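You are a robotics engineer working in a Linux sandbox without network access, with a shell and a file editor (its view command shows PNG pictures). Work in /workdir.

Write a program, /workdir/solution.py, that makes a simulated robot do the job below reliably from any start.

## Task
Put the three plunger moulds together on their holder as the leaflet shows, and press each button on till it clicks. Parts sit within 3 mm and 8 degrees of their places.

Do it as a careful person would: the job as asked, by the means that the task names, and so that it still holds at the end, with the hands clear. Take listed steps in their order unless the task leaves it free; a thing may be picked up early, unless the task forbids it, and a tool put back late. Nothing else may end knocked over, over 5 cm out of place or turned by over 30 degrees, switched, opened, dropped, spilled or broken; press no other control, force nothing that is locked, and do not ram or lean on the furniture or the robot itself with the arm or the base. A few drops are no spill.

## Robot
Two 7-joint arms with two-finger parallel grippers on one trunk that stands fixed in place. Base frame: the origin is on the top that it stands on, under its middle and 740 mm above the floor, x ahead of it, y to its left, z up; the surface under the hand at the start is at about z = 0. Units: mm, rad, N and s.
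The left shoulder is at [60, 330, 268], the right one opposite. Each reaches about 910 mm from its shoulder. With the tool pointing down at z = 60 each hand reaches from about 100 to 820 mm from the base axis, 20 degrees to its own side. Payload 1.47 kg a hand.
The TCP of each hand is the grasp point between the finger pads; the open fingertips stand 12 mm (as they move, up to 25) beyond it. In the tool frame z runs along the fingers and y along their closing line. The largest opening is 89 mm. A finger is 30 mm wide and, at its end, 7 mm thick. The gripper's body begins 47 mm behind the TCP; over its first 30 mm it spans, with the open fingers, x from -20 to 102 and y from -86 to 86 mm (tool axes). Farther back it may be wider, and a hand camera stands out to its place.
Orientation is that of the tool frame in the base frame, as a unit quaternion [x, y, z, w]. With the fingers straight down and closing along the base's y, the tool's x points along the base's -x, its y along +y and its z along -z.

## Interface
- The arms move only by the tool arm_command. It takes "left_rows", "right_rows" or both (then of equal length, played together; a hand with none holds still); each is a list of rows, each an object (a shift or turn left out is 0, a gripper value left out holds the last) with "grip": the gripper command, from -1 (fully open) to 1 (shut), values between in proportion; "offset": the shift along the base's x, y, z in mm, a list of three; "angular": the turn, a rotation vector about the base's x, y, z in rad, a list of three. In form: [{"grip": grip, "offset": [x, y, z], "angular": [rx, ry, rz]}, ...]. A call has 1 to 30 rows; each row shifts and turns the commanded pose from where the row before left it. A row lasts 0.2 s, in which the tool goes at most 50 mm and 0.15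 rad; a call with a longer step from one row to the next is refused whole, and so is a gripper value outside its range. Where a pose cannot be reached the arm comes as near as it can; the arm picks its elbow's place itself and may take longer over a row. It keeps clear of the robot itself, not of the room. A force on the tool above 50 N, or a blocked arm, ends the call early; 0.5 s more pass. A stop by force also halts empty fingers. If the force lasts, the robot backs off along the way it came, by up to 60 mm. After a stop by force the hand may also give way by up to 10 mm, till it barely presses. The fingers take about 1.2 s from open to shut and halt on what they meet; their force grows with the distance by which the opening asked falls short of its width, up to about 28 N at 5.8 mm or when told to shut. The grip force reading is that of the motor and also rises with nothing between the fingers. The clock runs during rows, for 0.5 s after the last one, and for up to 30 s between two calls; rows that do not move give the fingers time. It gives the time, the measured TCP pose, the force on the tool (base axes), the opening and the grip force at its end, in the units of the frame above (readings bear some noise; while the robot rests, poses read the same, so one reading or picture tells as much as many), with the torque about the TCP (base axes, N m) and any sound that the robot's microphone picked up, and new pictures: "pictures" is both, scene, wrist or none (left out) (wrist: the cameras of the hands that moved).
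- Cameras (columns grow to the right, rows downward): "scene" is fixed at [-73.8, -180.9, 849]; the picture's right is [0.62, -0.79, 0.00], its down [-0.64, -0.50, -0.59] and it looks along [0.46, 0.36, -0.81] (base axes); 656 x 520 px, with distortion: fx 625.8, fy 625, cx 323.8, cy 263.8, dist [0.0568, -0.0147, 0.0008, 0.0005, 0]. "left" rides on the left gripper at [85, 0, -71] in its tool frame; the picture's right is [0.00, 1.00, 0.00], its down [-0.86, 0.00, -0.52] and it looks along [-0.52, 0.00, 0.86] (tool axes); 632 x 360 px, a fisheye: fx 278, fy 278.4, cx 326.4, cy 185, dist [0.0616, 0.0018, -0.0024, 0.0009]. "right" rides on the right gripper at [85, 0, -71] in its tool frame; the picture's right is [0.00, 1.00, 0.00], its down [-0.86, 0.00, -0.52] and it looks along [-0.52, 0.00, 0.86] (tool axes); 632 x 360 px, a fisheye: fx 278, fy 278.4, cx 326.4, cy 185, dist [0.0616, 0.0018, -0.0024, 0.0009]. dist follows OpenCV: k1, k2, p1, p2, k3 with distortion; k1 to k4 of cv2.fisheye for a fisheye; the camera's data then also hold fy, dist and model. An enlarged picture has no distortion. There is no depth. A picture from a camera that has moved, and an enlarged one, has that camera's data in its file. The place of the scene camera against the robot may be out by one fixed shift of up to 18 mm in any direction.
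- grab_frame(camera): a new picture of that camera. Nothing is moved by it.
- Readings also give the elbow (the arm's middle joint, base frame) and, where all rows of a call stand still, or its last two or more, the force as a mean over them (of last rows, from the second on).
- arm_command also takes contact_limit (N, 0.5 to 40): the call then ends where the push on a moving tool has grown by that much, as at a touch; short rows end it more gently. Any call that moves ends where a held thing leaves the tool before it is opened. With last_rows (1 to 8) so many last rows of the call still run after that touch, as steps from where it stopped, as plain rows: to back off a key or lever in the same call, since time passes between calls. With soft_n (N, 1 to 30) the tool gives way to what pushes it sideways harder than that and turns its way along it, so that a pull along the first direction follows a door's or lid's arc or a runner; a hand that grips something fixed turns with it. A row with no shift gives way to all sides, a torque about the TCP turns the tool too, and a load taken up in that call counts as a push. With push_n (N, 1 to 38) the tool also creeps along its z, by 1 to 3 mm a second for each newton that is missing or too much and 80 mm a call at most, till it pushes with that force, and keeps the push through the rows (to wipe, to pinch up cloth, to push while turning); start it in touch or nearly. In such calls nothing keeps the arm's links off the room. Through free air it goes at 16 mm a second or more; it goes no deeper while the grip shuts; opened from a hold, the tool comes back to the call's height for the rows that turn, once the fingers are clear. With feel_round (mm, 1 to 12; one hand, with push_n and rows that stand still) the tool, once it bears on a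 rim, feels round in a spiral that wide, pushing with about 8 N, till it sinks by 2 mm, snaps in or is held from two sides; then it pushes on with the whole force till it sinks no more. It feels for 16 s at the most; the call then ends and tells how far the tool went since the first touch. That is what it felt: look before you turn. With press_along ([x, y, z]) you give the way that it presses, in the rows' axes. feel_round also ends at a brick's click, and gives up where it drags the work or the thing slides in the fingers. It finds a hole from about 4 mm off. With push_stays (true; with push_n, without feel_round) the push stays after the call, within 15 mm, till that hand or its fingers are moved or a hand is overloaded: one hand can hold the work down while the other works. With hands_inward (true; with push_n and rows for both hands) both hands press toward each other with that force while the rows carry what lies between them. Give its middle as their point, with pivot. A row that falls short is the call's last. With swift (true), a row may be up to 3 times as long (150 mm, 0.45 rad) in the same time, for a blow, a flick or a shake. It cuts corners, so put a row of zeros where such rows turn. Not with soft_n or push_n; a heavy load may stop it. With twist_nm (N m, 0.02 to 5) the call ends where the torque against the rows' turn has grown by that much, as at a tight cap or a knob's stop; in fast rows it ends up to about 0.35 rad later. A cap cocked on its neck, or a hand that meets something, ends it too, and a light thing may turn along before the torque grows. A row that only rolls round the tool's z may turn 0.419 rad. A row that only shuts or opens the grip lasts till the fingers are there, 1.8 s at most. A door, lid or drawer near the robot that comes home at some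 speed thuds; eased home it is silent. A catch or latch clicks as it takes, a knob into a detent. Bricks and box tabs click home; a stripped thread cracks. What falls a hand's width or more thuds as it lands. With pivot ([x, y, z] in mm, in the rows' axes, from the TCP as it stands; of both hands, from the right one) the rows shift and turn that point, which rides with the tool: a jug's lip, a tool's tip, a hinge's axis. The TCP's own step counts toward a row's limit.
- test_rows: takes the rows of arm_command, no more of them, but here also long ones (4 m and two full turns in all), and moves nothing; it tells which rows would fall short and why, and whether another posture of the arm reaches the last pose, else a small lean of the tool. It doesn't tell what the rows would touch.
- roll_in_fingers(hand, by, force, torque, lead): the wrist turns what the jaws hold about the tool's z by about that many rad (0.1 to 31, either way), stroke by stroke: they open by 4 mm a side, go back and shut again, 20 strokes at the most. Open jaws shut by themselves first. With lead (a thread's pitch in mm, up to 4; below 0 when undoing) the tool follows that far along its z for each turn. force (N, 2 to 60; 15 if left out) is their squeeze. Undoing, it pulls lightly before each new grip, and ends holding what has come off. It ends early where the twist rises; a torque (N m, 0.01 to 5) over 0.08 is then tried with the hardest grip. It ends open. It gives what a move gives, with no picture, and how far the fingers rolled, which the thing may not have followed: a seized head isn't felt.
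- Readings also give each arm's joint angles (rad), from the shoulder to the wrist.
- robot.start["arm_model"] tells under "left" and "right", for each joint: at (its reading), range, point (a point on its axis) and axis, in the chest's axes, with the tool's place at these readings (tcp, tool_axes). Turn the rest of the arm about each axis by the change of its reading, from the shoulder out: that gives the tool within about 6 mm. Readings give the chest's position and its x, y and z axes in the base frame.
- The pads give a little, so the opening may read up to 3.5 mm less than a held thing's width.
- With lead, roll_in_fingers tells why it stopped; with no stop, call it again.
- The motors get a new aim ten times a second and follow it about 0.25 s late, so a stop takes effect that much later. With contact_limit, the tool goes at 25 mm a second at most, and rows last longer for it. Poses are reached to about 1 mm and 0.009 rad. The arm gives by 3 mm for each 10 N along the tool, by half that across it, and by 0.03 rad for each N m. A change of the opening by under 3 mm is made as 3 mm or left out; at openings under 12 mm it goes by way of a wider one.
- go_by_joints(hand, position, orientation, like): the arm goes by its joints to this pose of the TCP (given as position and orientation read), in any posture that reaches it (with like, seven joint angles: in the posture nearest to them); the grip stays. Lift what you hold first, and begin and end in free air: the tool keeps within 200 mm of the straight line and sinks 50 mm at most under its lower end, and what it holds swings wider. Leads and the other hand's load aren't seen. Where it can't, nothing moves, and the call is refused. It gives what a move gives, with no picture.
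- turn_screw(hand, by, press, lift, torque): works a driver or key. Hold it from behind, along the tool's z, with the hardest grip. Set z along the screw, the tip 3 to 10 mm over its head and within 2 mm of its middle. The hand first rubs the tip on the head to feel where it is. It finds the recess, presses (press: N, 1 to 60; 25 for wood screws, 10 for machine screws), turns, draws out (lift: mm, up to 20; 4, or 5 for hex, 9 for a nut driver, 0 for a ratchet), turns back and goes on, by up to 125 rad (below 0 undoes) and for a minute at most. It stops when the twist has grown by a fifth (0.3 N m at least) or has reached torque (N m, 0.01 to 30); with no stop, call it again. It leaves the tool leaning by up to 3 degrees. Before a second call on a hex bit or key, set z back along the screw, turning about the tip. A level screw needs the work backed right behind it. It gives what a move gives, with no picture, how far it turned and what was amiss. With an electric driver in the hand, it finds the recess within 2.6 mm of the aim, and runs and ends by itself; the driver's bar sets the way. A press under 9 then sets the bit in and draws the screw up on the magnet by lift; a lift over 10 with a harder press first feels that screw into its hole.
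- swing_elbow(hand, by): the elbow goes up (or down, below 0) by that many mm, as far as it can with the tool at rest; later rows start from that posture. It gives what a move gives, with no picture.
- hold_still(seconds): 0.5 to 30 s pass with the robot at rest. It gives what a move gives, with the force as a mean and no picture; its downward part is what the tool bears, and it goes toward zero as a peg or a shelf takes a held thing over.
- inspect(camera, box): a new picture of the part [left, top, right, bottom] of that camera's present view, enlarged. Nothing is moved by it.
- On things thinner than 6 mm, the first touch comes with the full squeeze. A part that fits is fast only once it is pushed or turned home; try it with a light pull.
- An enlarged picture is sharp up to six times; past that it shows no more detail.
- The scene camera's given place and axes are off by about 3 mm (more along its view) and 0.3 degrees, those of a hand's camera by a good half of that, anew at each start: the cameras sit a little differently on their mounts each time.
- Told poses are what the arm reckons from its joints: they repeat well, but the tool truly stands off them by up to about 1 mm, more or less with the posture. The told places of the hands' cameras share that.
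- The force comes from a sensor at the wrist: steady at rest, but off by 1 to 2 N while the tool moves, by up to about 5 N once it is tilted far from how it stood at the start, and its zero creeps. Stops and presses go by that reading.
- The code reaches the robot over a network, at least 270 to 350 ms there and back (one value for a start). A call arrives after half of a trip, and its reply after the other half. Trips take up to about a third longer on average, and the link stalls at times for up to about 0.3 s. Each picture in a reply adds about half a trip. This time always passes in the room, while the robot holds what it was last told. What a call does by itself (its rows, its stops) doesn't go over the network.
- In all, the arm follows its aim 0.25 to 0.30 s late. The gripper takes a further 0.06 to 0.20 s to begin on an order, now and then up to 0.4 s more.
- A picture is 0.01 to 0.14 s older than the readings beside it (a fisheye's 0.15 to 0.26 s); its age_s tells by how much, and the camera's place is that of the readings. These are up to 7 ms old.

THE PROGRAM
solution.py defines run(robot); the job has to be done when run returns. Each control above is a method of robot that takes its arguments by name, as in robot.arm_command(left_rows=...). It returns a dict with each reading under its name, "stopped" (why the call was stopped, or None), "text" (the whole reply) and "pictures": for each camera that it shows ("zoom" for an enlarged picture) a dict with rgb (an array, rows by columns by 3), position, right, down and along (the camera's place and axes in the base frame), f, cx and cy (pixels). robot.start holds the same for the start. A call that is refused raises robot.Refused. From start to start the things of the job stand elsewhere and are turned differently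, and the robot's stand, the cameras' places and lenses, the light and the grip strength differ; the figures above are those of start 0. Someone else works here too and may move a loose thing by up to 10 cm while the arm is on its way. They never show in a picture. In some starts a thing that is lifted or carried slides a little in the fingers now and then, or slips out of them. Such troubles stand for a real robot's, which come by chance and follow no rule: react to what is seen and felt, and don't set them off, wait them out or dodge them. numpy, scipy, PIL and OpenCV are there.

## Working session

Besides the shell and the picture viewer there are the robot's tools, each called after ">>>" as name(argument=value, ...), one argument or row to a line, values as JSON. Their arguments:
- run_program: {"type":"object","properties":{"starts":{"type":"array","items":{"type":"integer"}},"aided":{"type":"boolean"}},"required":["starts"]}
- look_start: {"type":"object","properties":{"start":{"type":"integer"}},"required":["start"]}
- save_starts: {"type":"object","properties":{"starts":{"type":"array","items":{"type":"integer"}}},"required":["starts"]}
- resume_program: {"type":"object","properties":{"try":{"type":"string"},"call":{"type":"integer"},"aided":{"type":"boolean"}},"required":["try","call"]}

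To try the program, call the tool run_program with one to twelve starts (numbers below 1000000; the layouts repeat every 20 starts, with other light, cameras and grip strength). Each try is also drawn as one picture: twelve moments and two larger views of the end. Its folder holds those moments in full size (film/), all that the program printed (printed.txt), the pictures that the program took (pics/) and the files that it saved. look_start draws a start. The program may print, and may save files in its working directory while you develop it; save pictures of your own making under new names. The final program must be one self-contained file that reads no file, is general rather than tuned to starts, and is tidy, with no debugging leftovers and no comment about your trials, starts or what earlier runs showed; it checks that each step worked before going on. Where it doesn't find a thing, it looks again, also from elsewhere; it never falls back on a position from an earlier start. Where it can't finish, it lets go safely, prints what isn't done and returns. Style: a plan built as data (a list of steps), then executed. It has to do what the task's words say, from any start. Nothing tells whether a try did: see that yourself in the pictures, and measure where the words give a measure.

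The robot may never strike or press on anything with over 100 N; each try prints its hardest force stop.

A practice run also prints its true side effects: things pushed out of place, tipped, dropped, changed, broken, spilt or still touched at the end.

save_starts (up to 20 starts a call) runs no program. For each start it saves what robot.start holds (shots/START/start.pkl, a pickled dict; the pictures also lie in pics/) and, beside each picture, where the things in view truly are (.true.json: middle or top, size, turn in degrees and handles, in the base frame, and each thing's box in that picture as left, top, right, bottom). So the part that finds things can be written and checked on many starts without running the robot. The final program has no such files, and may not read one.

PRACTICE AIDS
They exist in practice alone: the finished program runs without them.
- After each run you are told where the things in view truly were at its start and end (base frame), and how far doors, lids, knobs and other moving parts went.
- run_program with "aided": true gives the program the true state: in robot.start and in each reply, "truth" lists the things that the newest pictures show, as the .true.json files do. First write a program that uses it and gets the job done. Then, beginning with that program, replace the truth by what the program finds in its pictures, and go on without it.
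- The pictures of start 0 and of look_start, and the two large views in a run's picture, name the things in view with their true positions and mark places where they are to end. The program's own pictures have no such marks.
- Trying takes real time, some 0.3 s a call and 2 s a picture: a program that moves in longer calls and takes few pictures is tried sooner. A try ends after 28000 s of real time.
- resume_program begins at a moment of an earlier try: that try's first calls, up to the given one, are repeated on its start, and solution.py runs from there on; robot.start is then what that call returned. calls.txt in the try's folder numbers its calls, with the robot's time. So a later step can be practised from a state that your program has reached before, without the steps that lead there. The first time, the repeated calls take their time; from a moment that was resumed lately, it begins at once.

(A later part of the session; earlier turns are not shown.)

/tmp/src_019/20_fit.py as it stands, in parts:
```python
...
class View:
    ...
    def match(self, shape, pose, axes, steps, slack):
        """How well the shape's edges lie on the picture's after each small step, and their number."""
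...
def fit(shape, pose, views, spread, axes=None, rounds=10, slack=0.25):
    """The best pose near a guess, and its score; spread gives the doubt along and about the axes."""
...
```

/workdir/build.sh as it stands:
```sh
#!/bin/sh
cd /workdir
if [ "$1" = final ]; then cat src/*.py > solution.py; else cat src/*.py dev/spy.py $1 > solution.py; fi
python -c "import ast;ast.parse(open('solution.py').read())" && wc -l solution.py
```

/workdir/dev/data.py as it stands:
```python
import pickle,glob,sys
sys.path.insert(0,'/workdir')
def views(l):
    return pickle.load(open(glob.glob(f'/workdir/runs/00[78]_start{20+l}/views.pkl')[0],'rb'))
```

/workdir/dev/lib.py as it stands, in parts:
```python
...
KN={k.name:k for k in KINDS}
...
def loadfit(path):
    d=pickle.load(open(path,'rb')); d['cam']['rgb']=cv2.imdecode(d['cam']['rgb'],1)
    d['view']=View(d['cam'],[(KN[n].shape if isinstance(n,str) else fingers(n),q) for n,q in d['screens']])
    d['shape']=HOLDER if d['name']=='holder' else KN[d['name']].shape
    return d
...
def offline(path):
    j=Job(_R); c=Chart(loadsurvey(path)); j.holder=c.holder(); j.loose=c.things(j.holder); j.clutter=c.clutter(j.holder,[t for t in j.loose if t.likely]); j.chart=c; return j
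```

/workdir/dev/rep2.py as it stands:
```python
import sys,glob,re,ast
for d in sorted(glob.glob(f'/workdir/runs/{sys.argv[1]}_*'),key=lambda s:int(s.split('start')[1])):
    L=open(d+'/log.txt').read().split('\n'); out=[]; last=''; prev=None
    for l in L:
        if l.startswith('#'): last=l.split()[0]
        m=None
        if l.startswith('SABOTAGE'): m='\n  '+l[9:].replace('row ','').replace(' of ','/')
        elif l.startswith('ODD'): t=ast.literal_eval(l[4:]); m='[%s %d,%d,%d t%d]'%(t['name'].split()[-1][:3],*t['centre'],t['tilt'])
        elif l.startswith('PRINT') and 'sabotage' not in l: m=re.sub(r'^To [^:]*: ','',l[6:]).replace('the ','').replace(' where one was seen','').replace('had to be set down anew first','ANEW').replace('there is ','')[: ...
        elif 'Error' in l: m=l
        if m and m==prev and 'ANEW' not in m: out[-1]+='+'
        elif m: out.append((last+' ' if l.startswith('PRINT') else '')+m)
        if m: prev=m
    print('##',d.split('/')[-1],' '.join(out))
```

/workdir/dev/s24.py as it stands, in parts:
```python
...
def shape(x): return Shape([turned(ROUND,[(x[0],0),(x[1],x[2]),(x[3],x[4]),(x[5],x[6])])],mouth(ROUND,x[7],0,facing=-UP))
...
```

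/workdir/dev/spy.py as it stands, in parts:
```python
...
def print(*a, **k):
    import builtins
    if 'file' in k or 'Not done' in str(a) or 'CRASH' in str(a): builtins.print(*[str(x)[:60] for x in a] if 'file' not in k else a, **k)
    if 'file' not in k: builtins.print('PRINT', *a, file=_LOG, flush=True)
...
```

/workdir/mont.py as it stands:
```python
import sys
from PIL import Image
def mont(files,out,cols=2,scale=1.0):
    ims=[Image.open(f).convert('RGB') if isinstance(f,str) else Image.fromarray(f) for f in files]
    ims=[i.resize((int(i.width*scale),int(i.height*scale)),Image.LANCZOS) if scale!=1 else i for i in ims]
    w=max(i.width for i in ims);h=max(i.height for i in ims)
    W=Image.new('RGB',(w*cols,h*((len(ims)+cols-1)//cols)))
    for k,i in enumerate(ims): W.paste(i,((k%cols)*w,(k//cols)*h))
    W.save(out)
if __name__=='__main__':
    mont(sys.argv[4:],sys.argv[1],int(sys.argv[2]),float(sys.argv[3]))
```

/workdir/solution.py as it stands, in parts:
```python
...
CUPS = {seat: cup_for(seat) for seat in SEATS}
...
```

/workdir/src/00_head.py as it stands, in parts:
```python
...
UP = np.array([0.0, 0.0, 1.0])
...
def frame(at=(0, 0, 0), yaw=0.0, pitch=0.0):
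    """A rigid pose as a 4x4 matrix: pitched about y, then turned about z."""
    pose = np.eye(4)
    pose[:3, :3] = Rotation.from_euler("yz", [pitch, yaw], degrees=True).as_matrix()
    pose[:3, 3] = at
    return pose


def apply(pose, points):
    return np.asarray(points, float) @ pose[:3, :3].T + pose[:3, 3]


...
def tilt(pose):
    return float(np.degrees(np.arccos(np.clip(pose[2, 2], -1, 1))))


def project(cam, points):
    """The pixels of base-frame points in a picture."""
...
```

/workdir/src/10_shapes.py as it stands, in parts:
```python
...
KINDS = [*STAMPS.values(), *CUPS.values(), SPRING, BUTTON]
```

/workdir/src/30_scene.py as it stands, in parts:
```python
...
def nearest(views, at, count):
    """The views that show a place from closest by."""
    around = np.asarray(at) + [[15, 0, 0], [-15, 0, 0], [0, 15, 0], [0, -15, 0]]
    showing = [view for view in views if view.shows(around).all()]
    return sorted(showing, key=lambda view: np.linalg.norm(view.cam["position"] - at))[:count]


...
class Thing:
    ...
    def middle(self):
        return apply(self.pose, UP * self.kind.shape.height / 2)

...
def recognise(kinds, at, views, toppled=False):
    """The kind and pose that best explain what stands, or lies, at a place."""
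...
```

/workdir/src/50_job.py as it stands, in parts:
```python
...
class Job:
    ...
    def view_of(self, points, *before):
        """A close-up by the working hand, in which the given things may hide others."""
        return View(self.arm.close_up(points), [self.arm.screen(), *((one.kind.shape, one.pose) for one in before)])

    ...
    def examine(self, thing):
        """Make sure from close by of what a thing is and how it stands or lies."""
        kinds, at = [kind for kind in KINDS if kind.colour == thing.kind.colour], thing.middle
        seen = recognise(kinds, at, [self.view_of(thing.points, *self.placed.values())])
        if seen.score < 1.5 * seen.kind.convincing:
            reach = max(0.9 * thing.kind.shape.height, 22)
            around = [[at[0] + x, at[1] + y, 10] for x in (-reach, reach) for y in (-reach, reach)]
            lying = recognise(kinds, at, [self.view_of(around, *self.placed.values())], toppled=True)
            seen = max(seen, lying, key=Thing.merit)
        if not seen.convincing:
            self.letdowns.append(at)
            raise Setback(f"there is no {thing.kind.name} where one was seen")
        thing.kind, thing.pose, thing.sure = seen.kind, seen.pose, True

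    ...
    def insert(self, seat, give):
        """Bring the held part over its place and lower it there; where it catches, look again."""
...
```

>>> run_program(
  starts=[97,99,100,93,96,94,122,123,126,131],
  aided=true,
)

```text
start 97: the program ran to its end; ended at 1043 s after 632 calls; force stops 0; side effects: pm button on the floor; picture: runs/022_start97/film.png
truly, at the start (base frame, mm): round stamp middle [249.0, 173.0, 32.0], turned -14.0 degrees; round mould cup middle [448.0, -44.0, 15.0], turned 64.0 degrees; mould spring middle [476.0, 266.0, 10.0], turned -174.0 degrees; square stamp middle [303.0, 215.0, 32.0], turned -20.0 degrees; square mould cup middle [218.0, -168.0, 15.0], turned -9.0 degrees; mould spring middle [296.0, 305.0, 10.0], turned -33.0 degrees; hexagon stamp middle [167.0, 75.0, 32.0], turned -53.0 degrees; hexagon mould cup middle [414.0, -213.0, 15.0], turned 94.0 degrees; mould spring middle [345.0, 315.0, 10.0], turned -101.0 degrees; mould button middle [475.0, -159.0, 8.0], turned 120.0 degrees; mould button middle [275.0, -75.0, 8.0], turned -29.0 degrees; mould button middle [389.0, 196.0, 8.0], turned -147.0 degrees; leaflet middle [622.0, 40.0, 133.0], turned -90.0 degrees; press die middle [343.0, -290.0, 4.0], turned -90.0 degrees; press barrel middle [433.0, -340.0, 44.0], turned -90.0 degrees; press die middle [258.0, -290.0, 4.0], turned -90.0 degrees
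truly, at the end (base frame, mm): round mould cup middle [343.0, 115.0, 30.0], turned 70.0 degrees; mould spring middle [343.0, 39.0, 55.0], turned 178.0 degrees; square mould cup middle [343.0, 39.0, 30.0], turned -90.0 degrees; mould spring middle [342.0, -36.0, 55.0], turned -9.0 degrees; hexagon stamp middle [342.0, -36.0, 42.0], turned -30.0 degrees; hexagon mould cup middle [342.0, -36.0, 30.0], turned 90.0 degrees; mould spring middle [343.0, 115.0, 55.0], turned -106.0 degrees; mould button middle [344.0, 116.0, 74.0], turned 143.0 degrees; mould button middle [343.0, 40.0, 74.0], turned 1.0 degrees; leaflet middle [622.0, -490.0, 133.0], turned -90.0 degrees; press piston middle [338.0, -605.0, 35.0], turned -90.0 degrees; press barrel middle [433.0, -340.0, 44.0], turned -90.0 degrees; press die middle [343.0, -365.0, 4.0], turned -90.0 degrees; press ring middle [253.0, -365.0, 11.0], turned -60.0 degrees; press die middle [343.0, -290.0, 4.0], turned -90.0 degrees
Not done: put a button on the hexagon mould; press the hexag

start 99: the program ran to its end; ended at 832 s after 491 calls; force stops 0; side effects: none; picture: runs/022_start99/film.png
truly, at the start (base frame, mm): round stamp middle [455.0, 77.0, 32.0], turned -152.0 degrees; round mould cup middle [445.0, 171.0, 15.0], turned -155.0 degrees; mould spring middle [477.0, 22.0, 10.0], turned -148.0 degrees; square stamp middle [108.0, 159.0, 32.0], turned 118.0 degrees; square mould cup middle [217.0, 18.0, 15.0], turned 71.0 degrees; mould spring middle [318.0, 257.0, 10.0], turned 32.0 degrees; hexagon stamp middle [376.0, 249.0, 32.0], turned 31.0 degrees; hexagon mould cup middle [183.0, -151.0, 15.0], turned 95.0 degrees; mould spring middle [423.0, -7.0, 10.0], turned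 82.0 degrees; mould button middle [209.0, 112.0, 8.0], turned -115.0 degrees; mould button middle [434.0, 264.0, 8.0], turned -149.0 degrees; mould button middle [365.0, 378.0, 8.0], turned 172.0 degrees; leaflet middle [622.0, 90.0, 133.0], turned -90.0 degrees; press barrel middle [433.0, -290.0, 44.0], turned -90.0 degrees; press die middle [343.0, -240.0, 4.0], turned -90.0 degrees; press die middle [258.0, -240.0, 4.0], turned -90.0 degrees
truly, at the end (base frame, mm): round mould cup middle [343.0, 165.0, 30.0], turned -156.0 degrees; mould spring middle [343.0, 89.0, 55.0], turned -124.0 degrees; square stamp middle [343.0, 90.0, 42.0], turned 90.0 degrees; square mould cup middle [344.0, 89.0, 30.0], turned 90.0 degrees; mould spring middle [342.0, 13.0, 55.0], turned 35.0 degrees; hexagon stamp middle [343.0, 14.0, 42.0], turned 30.0 degrees; hexagon mould cup middle [343.0, 14.0, 30.0], turned 90.0 degrees; mould spring middle [343.0, 165.0, 55.0], turned 112.0 degrees; mould button middle [343.0, 90.0, 74.0], turned -126.0 degrees; mould button middle [343.0, 14.0, 74.0], turned 94.0 degrees; mould button middle [343.0, 166.0, 74.0], turned 171.0 degrees; leaflet middle [622.0, -440.0, 133.0], turned -90.0 degrees; press piston middle [338.0, -555.0, 35.0], turned -90.0 degrees; press barrel middle [433.0, -290.0, 44.0], turned -90.0 degrees; press die middle [343.0, -315.0, 4.0], turned -90.0 degrees; press ring middle [253.0, -315.0, 11.0], turned -60.0 degrees

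start 100: the program ran to its end; ended at 758 s after 421 calls; force stops 0; side effects: none; picture: runs/022_start100/film.png
truly, at the start (base frame, mm): round stamp middle [340.0, 365.0, 32.0], turned -35.0 degrees; round mould cup middle [431.0, 3.0, 15.0], turned 162.0 degrees; mould spring middle [70.0, 226.0, 10.0], turned -170.0 degrees; square stamp middle [460.0, 303.0, 32.0], turned -176.0 degrees; square mould cup middle [234.0, 36.0, 15.0], turned -37.0 degrees; mould spring middle [287.0, 143.0, 10.0], turned -127.0 degrees; hexagon stamp middle [159.0, 63.0, 32.0], turned 14.0 degrees; hexagon mould cup middle [413.0, 204.0, 15.0], turned 88.0 degrees; mould spring middle [69.0, 86.0, 10.0], turned 9.0 degrees; mould button middle [435.0, 103.0, 8.0], turned -148.0 degrees; mould button middle [263.0, 193.0, 8.0], turned -82.0 degrees; mould button middle [316.0, -27.0, 8.0], turned -133.0 degrees; leaflet middle [622.0, 140.0, 133.0], turned -90.0 degrees; press barrel middle [433.0, -240.0, 44.0], turned -90.0 degrees; press die middle [343.0, -190.0, 4.0], turned -90.0 degrees; press die middle [258.0, -190.0, 4.0], turned -90.0 degrees
truly, at the end (base frame, mm): round stamp middle [344.0, 216.0, 42.0], turned -115.0 degrees; round mould cup middle [414.0, 93.0, 22.0], turned 157.0 degrees; mould spring middle [70.0, 226.0, 10.0], turned -170.0 degrees; square stamp middle [344.0, 140.0, 42.0], turned 180.0 degrees; square mould cup middle [234.0, 36.0, 15.0], turned -37.0 degrees; mould spring middle [287.0, 143.0, 10.0], turned -127.0 degrees; hexagon stamp middle [343.0, 64.0, 42.0], turned 31.0 degrees; hexagon mould cup middle [413.0, 204.0, 15.0], turned 88.0 degrees; mould spring middle [69.0, 86.0, 10.0], turned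 9.0 degrees; mould button middle [439.0, 104.0, 8.0], turned -149.0 degrees; mould button middle [263.0, 193.0, 8.0], turned -82.0 degrees; mould button middle [316.0, -27.0, 8.0], turned -133.0 degrees; leaflet middle [622.0, -390.0, 133.0], turned -90.0 degrees; press piston middle [338.0, -505.0, 35.0], turned -90.0 degrees; press barrel middle [433.0, -240.0, 44.0], turned -90.0 degrees; press die middle [343.0, -265.0, 4.0], turned -90.0 degrees
Not done: put the round cup over its stamp; put the square c

start 93: the program ran to its end; ended at 496 s after 279 calls; force stops 0; side effects: none; picture: runs/022_start93/film.png
truly, at the start (base frame, mm): round stamp middle [335.0, 254.0, 32.0], turned 155.0 degrees; round mould cup middle [170.0, 48.0, 15.0], turned 64.0 degrees; mould spring middle [131.0, 251.0, 10.0], turned 175.0 degrees; square stamp middle [414.0, 30.0, 32.0], turned 61.0 degrees; square mould cup middle [400.0, -203.0, 15.0], turned 99.0 degrees; mould spring middle [306.0, 316.0, 10.0], turned -80.0 degrees; hexagon stamp middle [187.0, 124.0, 32.0], turned -38.0 degrees; hexagon mould cup middle [268.0, 82.0, 15.0], turned -85.0 degrees; mould spring middle [395.0, 208.0, 10.0], turned -60.0 degrees; mould button middle [242.0, 8.0, 8.0], turned -21.0 degrees; mould button middle [255.0, 138.0, 8.0], turned 2.0 degrees; mould button middle [222.0, -56.0, 8.0], turned 35.0 degrees; leaflet middle [584.0, 113.0, 133.0], turned -88.0 degrees; press barrel middle [433.0, -340.0, 44.0], turned -90.0 degrees; press die middle [343.0, -290.0, 4.0], turned -90.0 degrees
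truly, at the end (base frame, mm): round stamp middle [343.0, 117.0, 42.0], turned 164.0 degrees; round mould cup middle [170.0, 48.0, 15.0], turned 64.0 degrees; mould spring middle [131.0, 251.0, 10.0], turned 175.0 degrees; square stamp middle [343.0, 40.0, 42.0], turned 90.0 degrees; square mould cup middle [400.0, -203.0, 15.0], turned 99.0 degrees; mould spring middle [306.0, 316.0, 10.0], turned -80.0 degrees; hexagon stamp middle [311.0, 87.0, 17.0], turned -32.0 degrees; hexagon mould cup middle [267.0, 83.0, 15.0], turned -86.0 degrees; mould spring middle [395.0, 208.0, 10.0], turned -60.0 degrees; mould button middle [242.0, 8.0, 8.0], turned -21.0 degrees; mould button middle [255.0, 138.0, 8.0], turned 2.0 degrees; mould button middle [222.0, -56.0, 8.0], turned 35.0 degrees; leaflet middle [622.0, -490.0, 133.0], turned -90.0 degrees; press piston middle [338.0, -605.0, 35.0], turned -90.0 degrees; press barrel middle [433.0, -340.0, 44.0], turned -90.0 degrees; press die middle [343.0, -365.0, 4.0], turned -90.0 degrees
Not done: set the hexagon stamp in its seat; put the round c

start 96: the program ran to its end; ended at 734 s after 499 calls; force stops 0; side effects: none; picture: runs/022_start96/film.png
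truly, at the start (base frame, mm): round stamp middle [425.0, 48.0, 32.0], turned 103.0 degrees; round mould cup middle [258.0, 24.0, 15.0], turned 32.0 degrees; mould spring middle [429.0, 118.0, 10.0], turned -149.0 degrees; square stamp middle [454.0, 173.0, 32.0], turned -3.0 degrees; square mould cup middle [134.0, 6.0, 15.0], turned 137.0 degrees; mould spring middle [290.0, 191.0, 10.0], turned 167.0 degrees; hexagon stamp middle [142.0, 124.0, 32.0], turned 98.0 degrees; hexagon mould cup middle [425.0, -38.0, 15.0], turned 77.0 degrees; mould spring middle [354.0, 234.0, 10.0], turned -120.0 degrees; mould button middle [315.0, 255.0, 8.0], turned 1.0 degrees; mould button middle [176.0, -126.0, 8.0], turned -65.0 degrees; mould button middle [308.0, -111.0, 8.0], turned 155.0 degrees; leaflet middle [622.0, 40.0, 133.0], turned -90.0 degrees; press die middle [343.0, -290.0, 4.0], turned -90.0 degrees; press barrel middle [433.0, -340.0, 44.0], turned -90.0 degrees; press die middle [258.0, -290.0, 4.0], turned -90.0 degrees
truly, at the end (base frame, mm): round mould cup middle [344.0, 115.0, 30.0], turned 42.0 degrees; mould spring middle [344.0, -36.0, 55.0], turned -138.0 degrees; square stamp middle [344.0, 40.0, 42.0], turned 0.0 degrees; square mould cup middle [344.0, 40.0, 30.0], turned 90.0 degrees; mould spring middle [344.0, 116.0, 55.0], turned 159.0 degrees; hexagon stamp middle [344.0, -36.0, 42.0], turned 90.0 degrees; hexagon mould cup middle [343.0, -36.0, 30.0], turned 30.0 degrees; mould spring middle [344.0, 40.0, 55.0], turned -147.0 degrees; mould button middle [344.0, 40.0, 74.0], turned 91.0 degrees; mould button middle [344.0, -36.0, 74.0], turned -72.0 degrees; mould button middle [343.0, 116.0, 74.0], turned 148.0 degrees; leaflet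 middle [622.0, -490.0, 133.0], turned -90.0 degrees; press piston middle [338.0, -605.0, 35.0], turned -90.0 degrees; press barrel middle [433.0, -340.0, 44.0], turned -90.0 degrees; press die middle [343.0, -365.0, 4.0], turned -90.0 degrees; press ring middle [253.0, -365.0, 11.0], turned -60.0 degrees

start 94: the program ran to its end; ended at 1092 s after 646 calls; force stops 0; side effects: none; picture: runs/022_start94/film.png
truly, at the start (base frame, mm): round stamp middle [121.0, 115.0, 32.0], turned 161.0 degrees; round mould cup middle [469.0, 26.0, 15.0], turned -95.0 degrees; mould spring middle [201.0, 192.0, 10.0], turned -22.0 degrees; square stamp middle [407.0, 311.0, 32.0], turned 146.0 degrees; square mould cup middle [272.0, -118.0, 15.0], turned -14.0 degrees; mould spring middle [69.0, 210.0, 10.0], turned -87.0 degrees; hexagon stamp middle [238.0, 366.0, 32.0], turned -110.0 degrees; hexagon mould cup middle [250.0, 153.0, 15.0], turned -91.0 degrees; mould spring middle [431.0, 212.0, 10.0], turned -113.0 degrees; mould button middle [246.0, 281.0, 8.0], turned -120.0 degrees; mould button middle [214.0, 30.0, 8.0], turned 111.0 degrees; mould button middle [482.0, 80.0, 8.0], turned 97.0 degrees; leaflet middle [624.0, 113.0, 133.0], turned -91.0 degrees; press die middle [343.0, -240.0, 4.0], turned -90.0 degrees; press barrel middle [433.0, -290.0, 44.0], turned -90.0 degrees; press die middle [258.0, -240.0, 4.0], turned -90.0 degrees
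truly, at the end (base frame, mm): round stamp middle [343.0, 165.0, 42.0], turned 156.0 degrees; round mould cup middle [342.0, 165.0, 30.0], turned -65.0 degrees; mould spring middle [331.0, 105.0, 50.0], turned -2.0 degrees; square stamp middle [343.0, 89.0, 42.0], turned 180.0 degrees; square mould cup middle [343.0, 89.0, 30.0], turned 0.0 degrees; mould spring middle [342.0, 166.0, 55.0], turned -70.0 degrees; hexagon stamp middle [344.0, 14.0, 42.0], turned -90.0 degrees; hexagon mould cup middle [344.0, 14.0, 30.0], turned -90.0 degrees; mould spring middle [342.0, 89.0, 55.0], turned -115.0 degrees; mould button middle [246.0, 281.0, 8.0], turned -120.0 degrees; mould button middle [214.0, 30.0, 8.0], turned 111.0 degrees; mould button middle [482.0, 80.0, 8.0], turned 97.0 degrees; leaflet middle [622.0, -440.0, 133.0], turned -90.0 degrees; press piston middle [338.0, -555.0, 35.0], turned -90.0 degrees; press barrel middle [433.0, -290.0, 44.0], turned -90.0 degrees; press die middle [343.0, -315.0, 4.0], turned -90.0 degrees
Not done: put a spring on the hexagon mould; put a button on

start 122: the program ran to its end; ended at 522 s after 277 calls; force stops 0; side effects: none; picture: runs/022_start122/film.png
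truly, at the start (base frame, mm): round stamp middle [410.0, 32.0, 32.0], turned 78.0 degrees; round mould cup middle [261.0, -102.0, 15.0], turned 163.0 degrees; mould spring middle [182.0, 116.0, 10.0], turned 5.0 degrees; square stamp middle [439.0, 99.0, 32.0], turned 84.0 degrees; square mould cup middle [234.0, 87.0, 15.0], turned 110.0 degrees; mould spring middle [334.0, 223.0, 10.0], turned -122.0 degrees; hexagon stamp middle [281.0, 240.0, 32.0], turned -158.0 degrees; hexagon mould cup middle [220.0, -40.0, 15.0], turned -83.0 degrees; mould spring middle [340.0, 262.0, 10.0], turned -71.0 degrees; mould button middle [393.0, 181.0, 8.0], turned 59.0 degrees; mould button middle [470.0, -47.0, 8.0], turned 70.0 degrees; mould button middle [484.0, -242.0, 8.0], turned 124.0 degrees; leaflet middle [624.0, 31.0, 133.0], turned -90.0 degrees; press barrel middle [433.0, -340.0, 44.0], turned -90.0 degrees; press die middle [343.0, -290.0, 4.0], turned -90.0 degrees; press die middle [258.0, -290.0, 4.0], turned -90.0 degrees
truly, at the end (base frame, mm): round stamp middle [343.0, 116.0, 42.0], turned 85.0 degrees; round mould cup middle [261.0, -102.0, 15.0], turned 163.0 degrees; mould spring middle [182.0, 116.0, 10.0], turned 5.0 degrees; square stamp middle [343.0, 40.0, 42.0], turned 92.0 degrees; square mould cup middle [213.0, 82.0, 15.0], turned 90.0 degrees; mould spring middle [334.0, 223.0, 10.0], turned -122.0 degrees; hexagon stamp middle [235.0, 101.0, 28.0], turned 158.0 degrees; hexagon mould cup middle [220.0, -40.0, 15.0], turned -83.0 degrees; mould spring middle [340.0, 262.0, 10.0], turned -71.0 degrees; mould button middle [393.0, 181.0, 8.0], turned 59.0 degrees; mould button middle [470.0, -47.0, 8.0], turned 70.0 degrees; mould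 button middle [484.0, -242.0, 8.0], turned 124.0 degrees; leaflet middle [622.0, -490.0, 133.0], turned -90.0 degrees; press piston middle [338.0, -605.0, 35.0], turned -90.0 degrees; press barrel middle [433.0, -340.0, 44.0], turned -90.0 degrees; press die middle [343.0, -365.0, 4.0], turned -90.0 degrees
Not done: set the hexagon stamp in its seat; put the round c

start 123: the program ran to its end; ended at 1103 s after 618 calls; force stops 0; side effects: none; picture: runs/022_start123/film.png
truly, at the start (base frame, mm): round stamp middle [443.0, -54.0, 32.0], turned -28.0 degrees; round mould cup middle [225.0, -18.0, 15.0], turned 93.0 degrees; mould spring middle [343.0, -123.0, 10.0], turned -143.0 degrees; square stamp middle [469.0, 125.0, 32.0], turned 81.0 degrees; square mould cup middle [133.0, 21.0, 15.0], turned -133.0 degrees; mould spring middle [280.0, -11.0, 10.0], turned -126.0 degrees; hexagon stamp middle [271.0, 169.0, 32.0], turned 99.0 degrees; hexagon mould cup middle [442.0, -204.0, 15.0], turned -171.0 degrees; mould spring middle [205.0, 97.0, 10.0], turned -178.0 degrees; mould button middle [238.0, -136.0, 8.0], turned 152.0 degrees; mould button middle [352.0, -181.0, 8.0], turned -121.0 degrees; mould button middle [410.0, 215.0, 8.0], turned -89.0 degrees; leaflet middle [621.0, 18.0, 133.0], turned -91.0 degrees; press barrel middle [433.0, -340.0, 44.0], turned -90.0 degrees; press die middle [343.0, -290.0, 4.0], turned -90.0 degrees; press die middle [258.0, -290.0, 4.0], turned -90.0 degrees
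truly, at the end (base frame, mm): round mould cup middle [342.0, 115.0, 30.0], turned -4.0 degrees; mould spring middle [342.0, -37.0, 55.0], turned -106.0 degrees; square stamp middle [343.0, 40.0, 42.0], turned 90.0 degrees; square mould cup middle [342.0, 39.0, 30.0], turned 89.0 degrees; mould spring middle [342.0, 39.0, 55.0], turned -69.0 degrees; hexagon stamp middle [343.0, -37.0, 42.0], turned 90.0 degrees; hexagon mould cup middle [343.0, -37.0, 30.0], turned -150.0 degrees; mould spring middle [342.0, 115.0, 55.0], turned -9.0 degrees; mould button middle [343.0, -37.0, 74.0], turned 144.0 degrees; mould button middle [342.0, 116.0, 74.0], turned -128.0 degrees; mould button middle [343.0, 40.0, 74.0], turned -129.0 degrees; leaflet middle [622.0, -490.0, 133.0], turned -90.0 degrees; press piston middle [338.0, -605.0, 35.0], turned -90.0 degrees; press barrel middle [433.0, -340.0, 44.0], turned -90.0 degrees; press die middle [343.0, -365.0, 4.0], turned -90.0 degrees; press ring middle [253.0, -365.0, 11.0], turned -60.0 degrees

start 126: the program ran to its end; ended at 820 s after 490 calls; force stops 0; side effects: none; picture: runs/022_start126/film.png
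truly, at the start (base frame, mm): round stamp middle [423.0, 135.0, 32.0], turned -39.0 degrees; round mould cup middle [180.0, 25.0, 15.0], turned -74.0 degrees; mould spring middle [422.0, 59.0, 10.0], turned 109.0 degrees; square stamp middle [378.0, 308.0, 32.0], turned -101.0 degrees; square mould cup middle [446.0, -214.0, 15.0], turned 136.0 degrees; mould spring middle [366.0, -71.0, 10.0], turned 122.0 degrees; hexagon stamp middle [242.0, 16.0, 32.0], turned -164.0 degrees; hexagon mould cup middle [138.0, -96.0, 15.0], turned -111.0 degrees; mould spring middle [239.0, -56.0, 10.0], turned -142.0 degrees; mould button middle [292.0, 357.0, 8.0], turned 80.0 degrees; mould button middle [340.0, 248.0, 8.0], turned -115.0 degrees; mould button middle [415.0, 199.0, 8.0], turned 59.0 degrees; leaflet middle [621.0, 76.0, 133.0], turned -90.0 degrees; press barrel middle [433.0, -290.0, 44.0], turned -90.0 degrees; press die middle [343.0, -240.0, 4.0], turned -90.0 degrees; press die middle [258.0, -240.0, 4.0], turned -90.0 degrees
truly, at the end (base frame, mm): round stamp middle [343.0, 167.0, 42.0], turned -40.0 degrees; round mould cup middle [343.0, 166.0, 30.0], turned -71.0 degrees; mould spring middle [343.0, 166.0, 55.0], turned 119.0 degrees; square stamp middle [343.0, 90.0, 42.0], turned 0.0 degrees; square mould cup middle [343.0, 90.0, 30.0], turned 0.0 degrees; mould spring middle [343.0, 15.0, 55.0], turned 118.0 degrees; hexagon stamp middle [343.0, 15.0, 42.0], turned -150.0 degrees; hexagon mould cup middle [343.0, 15.0, 30.0], turned -150.0 degrees; mould spring middle [343.0, 89.0, 55.0], turned -117.0 degrees; mould button middle [343.0, 15.0, 74.0], turned -12.0 degrees; mould button middle [343.0, 90.0, 74.0], turned -170.0 degrees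; mould button middle [343.0, 167.0, 74.0], turned 29.0 degrees; leaflet middle [622.0, -440.0, 133.0], turned -90.0 degrees; press piston middle [338.0, -555.0, 35.0], turned -90.0 degrees; press barrel middle [433.0, -290.0, 44.0], turned -90.0 degrees; press die middle [343.0, -315.0, 4.0], turned -90.0 degrees

start 131: the program ran to its end; ended at 801 s after 490 calls; force stops 0; side effects: none; picture: runs/022_start131/film.png
truly, at the start (base frame, mm): round stamp middle [289.0, -145.0, 32.0], turned 85.0 degrees; round mould cup middle [279.0, 109.0, 15.0], turned -165.0 degrees; mould spring middle [232.0, 136.0, 10.0], turned 176.0 degrees; square stamp middle [481.0, 117.0, 32.0], turned -6.0 degrees; square mould cup middle [394.0, -174.0, 15.0], turned -154.0 degrees; mould spring middle [334.0, 312.0, 10.0], turned 157.0 degrees; hexagon stamp middle [465.0, 237.0, 32.0], turned 157.0 degrees; hexagon mould cup middle [188.0, -23.0, 15.0], turned 128.0 degrees; mould spring middle [440.0, -67.0, 10.0], turned -140.0 degrees; mould button middle [193.0, 43.0, 8.0], turned -154.0 degrees; mould button middle [221.0, -97.0, 8.0], turned 158.0 degrees; mould button middle [427.0, -21.0, 8.0], turned 104.0 degrees; leaflet middle [617.0, 7.0, 133.0], turned -90.0 degrees; press barrel middle [433.0, -340.0, 44.0], turned -90.0 degrees; press die middle [343.0, -290.0, 4.0], turned -90.0 degrees; press die middle [258.0, -290.0, 4.0], turned -90.0 degrees
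truly, at the end (base frame, mm): round mould cup middle [344.0, 116.0, 30.0], turned -142.0 degrees; mould spring middle [343.0, -35.0, 55.0], turned -161.0 degrees; square stamp middle [343.0, 40.0, 42.0], turned 0.0 degrees; square mould cup middle [343.0, 39.0, 30.0], turned 180.0 degrees; mould spring middle [343.0, 116.0, 55.0], turned 156.0 degrees; hexagon stamp middle [343.0, -36.0, 42.0], turned 89.0 degrees; hexagon mould cup middle [343.0, -36.0, 30.0], turned -151.0 degrees; mould spring middle [343.0, 39.0, 55.0], turned -145.0 degrees; mould button middle [343.0, -36.0, 74.0], turned -162.0 degrees; mould button middle [343.0, 116.0, 74.0], turned 166.0 degrees; mould button middle [343.0, 40.0, 74.0], turned 100.0 degrees; leaflet middle [622.0, -490.0, 133.0], turned -90.0 degrees; press piston middle [338.0, -605.0, 35.0], turned -90.0 degrees; press barrel middle [433.0, -340.0, 44.0], turned -90.0 degrees; press die middle [343.0, -365.0, 4.0], turned -90.0 degrees; press ring middle [253.0, -365.0, 11.0], turned -60.0 degrees
```

```bash
cd /workdir; python dev/rep2.py 022 | cut -c1-420; cd dev; cat > s33.py <<'E'
from lib import *
ims=[];ms=[]
for run,x,y,z in (('022_start100',414,93,22),('022_start93',311,87,17),('022_start122',235,101,28),('022_start94',331,105,50)):
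    n=len(glob.glob(f'/workdir/runs/{run}/survey*')); j=offline(f'/workdir/runs/{run}/survey{n}.pkl')
    for v in nearest(j.chart.views,[x,y,z],2):
        u=project(v.cam,[x,y,z])[0].astype(int); im=np.pad(v.cam['rgb'],((60,60),(60,60),(0,0)))[u[1]:u[1]+120,u[0]:u[0]+120]; ims.append(cv2.resize((255*(im/255.)**.75).astype(np.uint8),(360,360),interpolation=2))
    print(run,[(t.kind.name,*t.middle[:2].round().astype(int).tolist(),round(float(t.score),2)) for t in j.loose if np.linalg.norm(t.middle[:2]-[x,y])<50])
mont(ims,'/workdir/pics/a.png',4,1)
E
python s33.py
```

```text
## 022_start93 
  stamp 10/15 [sta 311,87,17 t86] #102 no round stamp. #130 no hexagon stamp. #156 no clear way to take square stamp. #181 no round stamp. #204 no clear way to take square stamp.+ #252 no round stamp. #278 Not done: set hexagon stamp in its seat; p
## 022_start94 
  stamp 3/13 [sta 185,135,10 t102] #76 round stamp ANEW. 
  cup 2/14 
  spring 12/14 [spr 331,104,50 t0] #366 spring catches on its way in. #415 no clear way to take spring. [spr 331,105,50 t0] #443 no spring.+ #503 no clear way to take spring. #531 no spring.+ #589 no spring is to be seen. #615 no clear way to take spring. #643 Not done: put a spring on hexagon mould; p
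## 022_start96 
  stamp 8/16 
  cup 3/11 
  spring 3/9 [spr 423,79,7 t90] #294 spring ANEW. 
  button 9/14 #495 All three moulds are together.
## 022_start97 
  stamp 2/13 
  cup 11/14 [cup 414,-162,19 t90] #202 hexagon cup ANEW. 
  spring 8/16 
  button 6/12 [but 44,471,-732 t0] #424 no button is to be seen.+++++++ #628 Not done: put a button on hexagon mould; p
## 022_start99 
  stamp 8/15 
  cup 3/12 
  spring 11/13 #271 spring catches on its way in. 
  button 3/11 [but 467,295,11 t66] #437 button ANEW. #487 All three moulds are together.
## 022_start100 
  stamp 3/9 [sta 331,426,10 t102] #62 no round stamp. #101 round stamp ANEW. 
  cup 9/15 [cup 414,93,22 t28] #210 no round cup.++++++ #419 Not done: put round cup over its stamp; pu
## 022_start122 
  stamp 12/19 [sta 235,101,28 t62] #100 no square stamp.+ #151 no clear way to take square stamp.+ #200 no square stamp. #224 no clear way to take square stamp. #250 no square stamp. #276 Not done: set hexagon stamp in its seat; p
## 022_start123 
  stamp 6/16 
  cup 9/14 [cup 165,73,15 t180] [spr 186,104,7 t90] #165 round cup ANEW. [cup 459,295,19 t90] #204 round cup ANEW. #295 stopped in row 5 (left hand): held thing l [spr 394,-69,7 t90] #338 spring ANEW. 
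  spring 6/19 [spr 433,-186,10 t180] #459 spring ANEW. [spr 342,115,55 t180] 
  button 5/13 #614 All three moulds are together.
## 022_start126 
  stamp 13/16 [sta 419,149,10 t102] #92 square stamp ANEW. 
  cup 7/16 
  spring 2/16 
  button 11/16 [but 186,255,11 t66] #434 button ANEW. #486 All three moulds are together.
## 022_start131 
  stamp 8/19 [sta 423,242,10 t102] #110 hexagon stamp ANEW. 
  cup 10/12 [cup 206,-8,19 t90] #238 hexagon cup ANEW. 
  spring 4/11 
  button 2/10 #486 All three moulds are together.
022_start100 [('round cup', 412, 92, 0.39)]
022_start93 [('hexagon cup', 266, 84, 0.32), ('spring', 288, 58, 0.04)]
022_start122 [('square cup', 212, 81, 0.42), ('spring', 230, 118, 0.23)]
022_start94 []
```

View /workdir/pics/a.png

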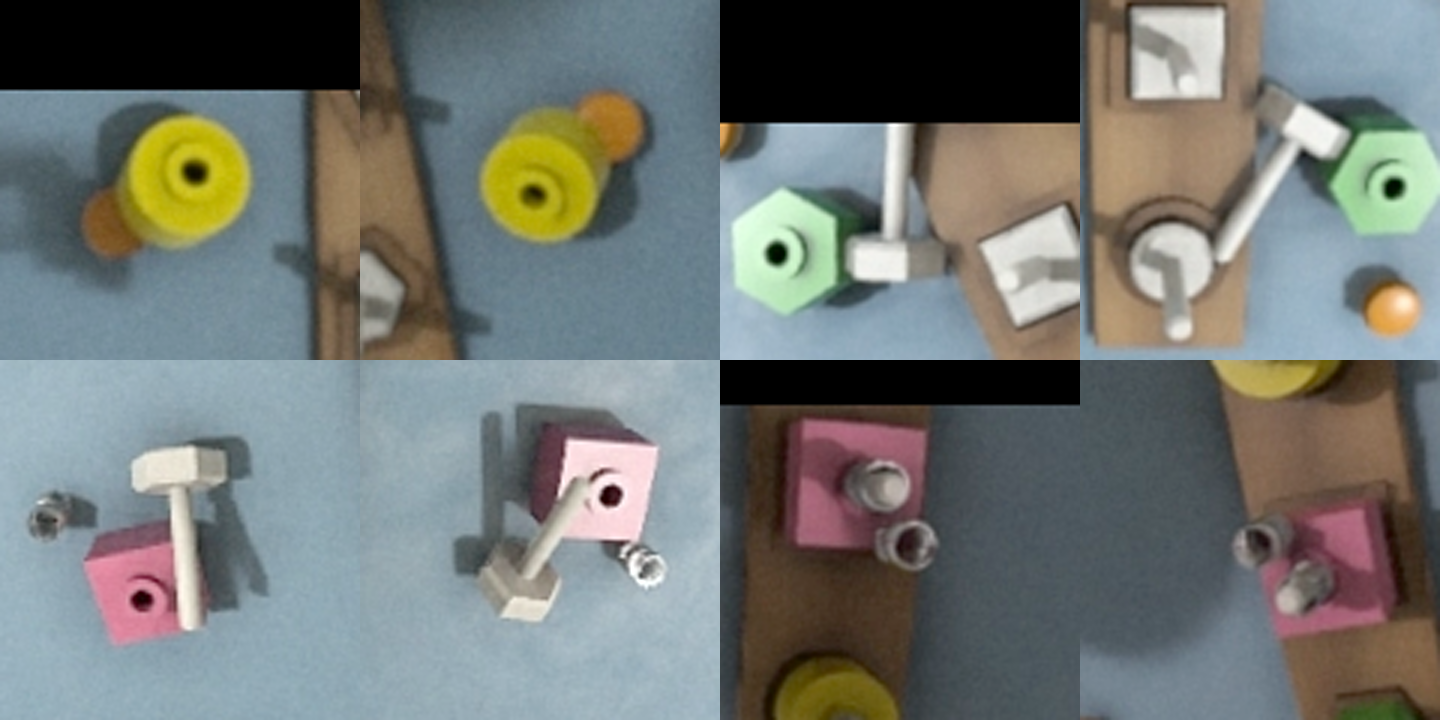

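```bash
cd /workdir/dev; cat > s34.py <<'E'
from lib import *
import re
from multiprocessing import Pool
cv2.setNumThreads(1)
def one(p):
    d=loadfit(p); k0=KN[d['name']]; at=apply(d['guess'],UP*k0.shape.height/2); v=[d['view']]
    T=min(d['truth'],key=lambda t:np.linalg.norm((t['centre']-at)[:2]))
    kinds=[k for k in KINDS if k.colour==k0.colour]
    S=[recognise(kinds,at,v),recognise(kinds,at,v,toppled=True)]
    F=[Thing(s.kind,*fit(s.kind.shape,frame(4*UP)@s.pose,v,[4,4,5,14,14,10],rounds=20)) for s in S]
    return '%s %s/%s t%d rest %.2f %.2f free '%(p.split('runs/')[1][:-4],k0.name,T['name'].split()[-1],T['tilt'],S[0].score,S[1].score)+' '.join('%.2f(t%d e%.0f)'%(f.score,tilt(f.pose),np.linalg.norm(f.middle-T['centre'])) for f in F)
P=[]
for r in ['022_start100','019_start95','019_start100','019_start91','022_start123','022_start131','022_start97']:
    n=0
    for l in open(f'/workdir/runs/{r}/log.txt'):
        m=re.match(r"\s+fit(\d+) examine \{'toppled': True\} (\w+ cup)",l)
        if m and n<6: P.append(f'/workdir/runs/{r}/fit{m[1]}.pkl'); n+=1
for r in Pool(2).map(one,P): print(r)
E
time python s34.py
```

```text
022_start100/fit033 round cup/cup t28 rest 0.33 0.43 free 0.83(t28 e1) 0.63(t154 e8)
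022_start100/fit038 round cup/cup t28 rest 0.36 0.44 free 0.83(t28 e2) 0.72(t154 e7)
022_start100/fit043 round cup/die t0 rest 0.23 0.43 free 0.51(t21 e7) 0.70(t157 e6)
022_start100/fit048 round cup/cup t28 rest 0.21 0.34 free 0.79(t28 e2) 0.46(t95 e7)
022_start100/fit053 round cup/die t0 rest 0.28 0.45 free 0.47(t16 e8) 0.72(t162 e12)
022_start100/fit058 round cup/die t0 rest 0.23 0.45 free 0.36(t21 e8) 0.71(t158 e7)
019_start95/fit030 square cup/cup t169 rest 0.39 0.61 free 0.47(t23 e3) 0.89(t168 e2)
019_start95/fit035 square cup/cup t169 rest 0.39 0.61 free 0.47(t23 e3) 0.89(t168 e2)
019_start95/fit040 square cup/cup t169 rest 0.42 0.64 free 0.45(t15 e3) 0.82(t168 e2)
019_start95/fit048 square cup/cup t169 rest 0.38 0.61 free 0.47(t23 e3) 0.89(t168 e2)
019_start100/fit041 round cup/cup t90 rest 0.19 0.90 free 0.34(t23 e11) 0.91(t89 e2)
019_start100/fit047 round cup/cup t90 rest 0.16 0.90 free 0.41(t28 e12) 0.90(t90 e2)
019_start100/fit052 round cup/die t0 rest 0.25 0.47 free 0.39(t18 e8) 0.62(t158 e12)
019_start100/fit057 round cup/die t0 rest 0.25 0.47 free 0.49(t19 e6) 0.70(t159 e7)
019_start100/fit063 round cup/die t0 rest 0.26 0.42 free 0.43(t19 e9) 0.66(t159 e6)
019_start100/fit068 round cup/cup t90 rest 0.22 0.87 free 0.30(t27 e4) 0.88(t90 e3)
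019_start91/fit035 round cup/die t0 rest 0.42 0.40 free 0.58(t11 e10) 0.54(t167 e15)
022_start123/fit026 round cup/cup t180 rest 0.53 0.81 free 0.29(t22 e5) 0.83(t179 e2)
022_start123/fit032 round cup/cup t90 rest 0.18 0.84 free 0.30(t11 e11) 0.85(t89 e2)
022_start123/fit038 round cup/cup t0 rest 0.78 0.40 free 0.78(t0 e1) 0.54(t175 e4)
022_start131/fit026 round cup/cup t0 rest 0.78 0.40 free 0.78(t0 e1) 0.49(t175 e2)
022_start131/fit042 hexagon cup/cup t90 rest 0.15 0.95 free 0.22(t18 e13) 0.95(t90 e1)
022_start97/fit036 hexagon cup/cup t90 rest 0.14 0.83 free 0.29(t15 e8) 0.84(t89 e1)
real	0m34.589s
user	1m8.073s
sys	0m0.223s
```

```bash
cd /workdir; python - <<'E'
import sys; sys.path.insert(0,'/tmp'); from sub import sub
sub('src/50_job.py','''        """Make sure from close by of what a thing is and how it stands or lies."""''','''        """Make sure from close by of what a thing is, and whether it stands, lies or is propped on another."""''')
sub('src/50_job.py','''        seen = recognise(kinds, at, [self.view_of(thing.points, *self.placed.values())])
''','''        seen = standing = recognise(kinds, at, [self.view_of(thing.points, *self.placed.values())])
''')
sub('src/50_job.py','''            lying = recognise(kinds, at, [self.view_of(around, *self.placed.values())], toppled=True)
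            seen = max(seen, lying, key=Thing.merit)
''','''            views = [self.view_of(around, *self.placed.values())]
            seen = max(standing, recognise(kinds, at, views, toppled=True), key=Thing.merit)
            if not seen.convincing and seen.kind in CUPS.values():
                pose, score = fit(seen.kind.shape, frame(4 * UP) @ standing.pose, views, [4, 4, 5, 14, 14, 10], rounds=20)
                seen = Thing(seen.kind, pose, 0.8 * score)      # so free a fit flatters
''')
E
./build.sh; python dev/smoke.py; python dev/smoke.py 0.1 3 | tail -2; grep -c SABOTAGE solution.py
```

```text
1352 solution.py
calls 150
calls 272
0
```

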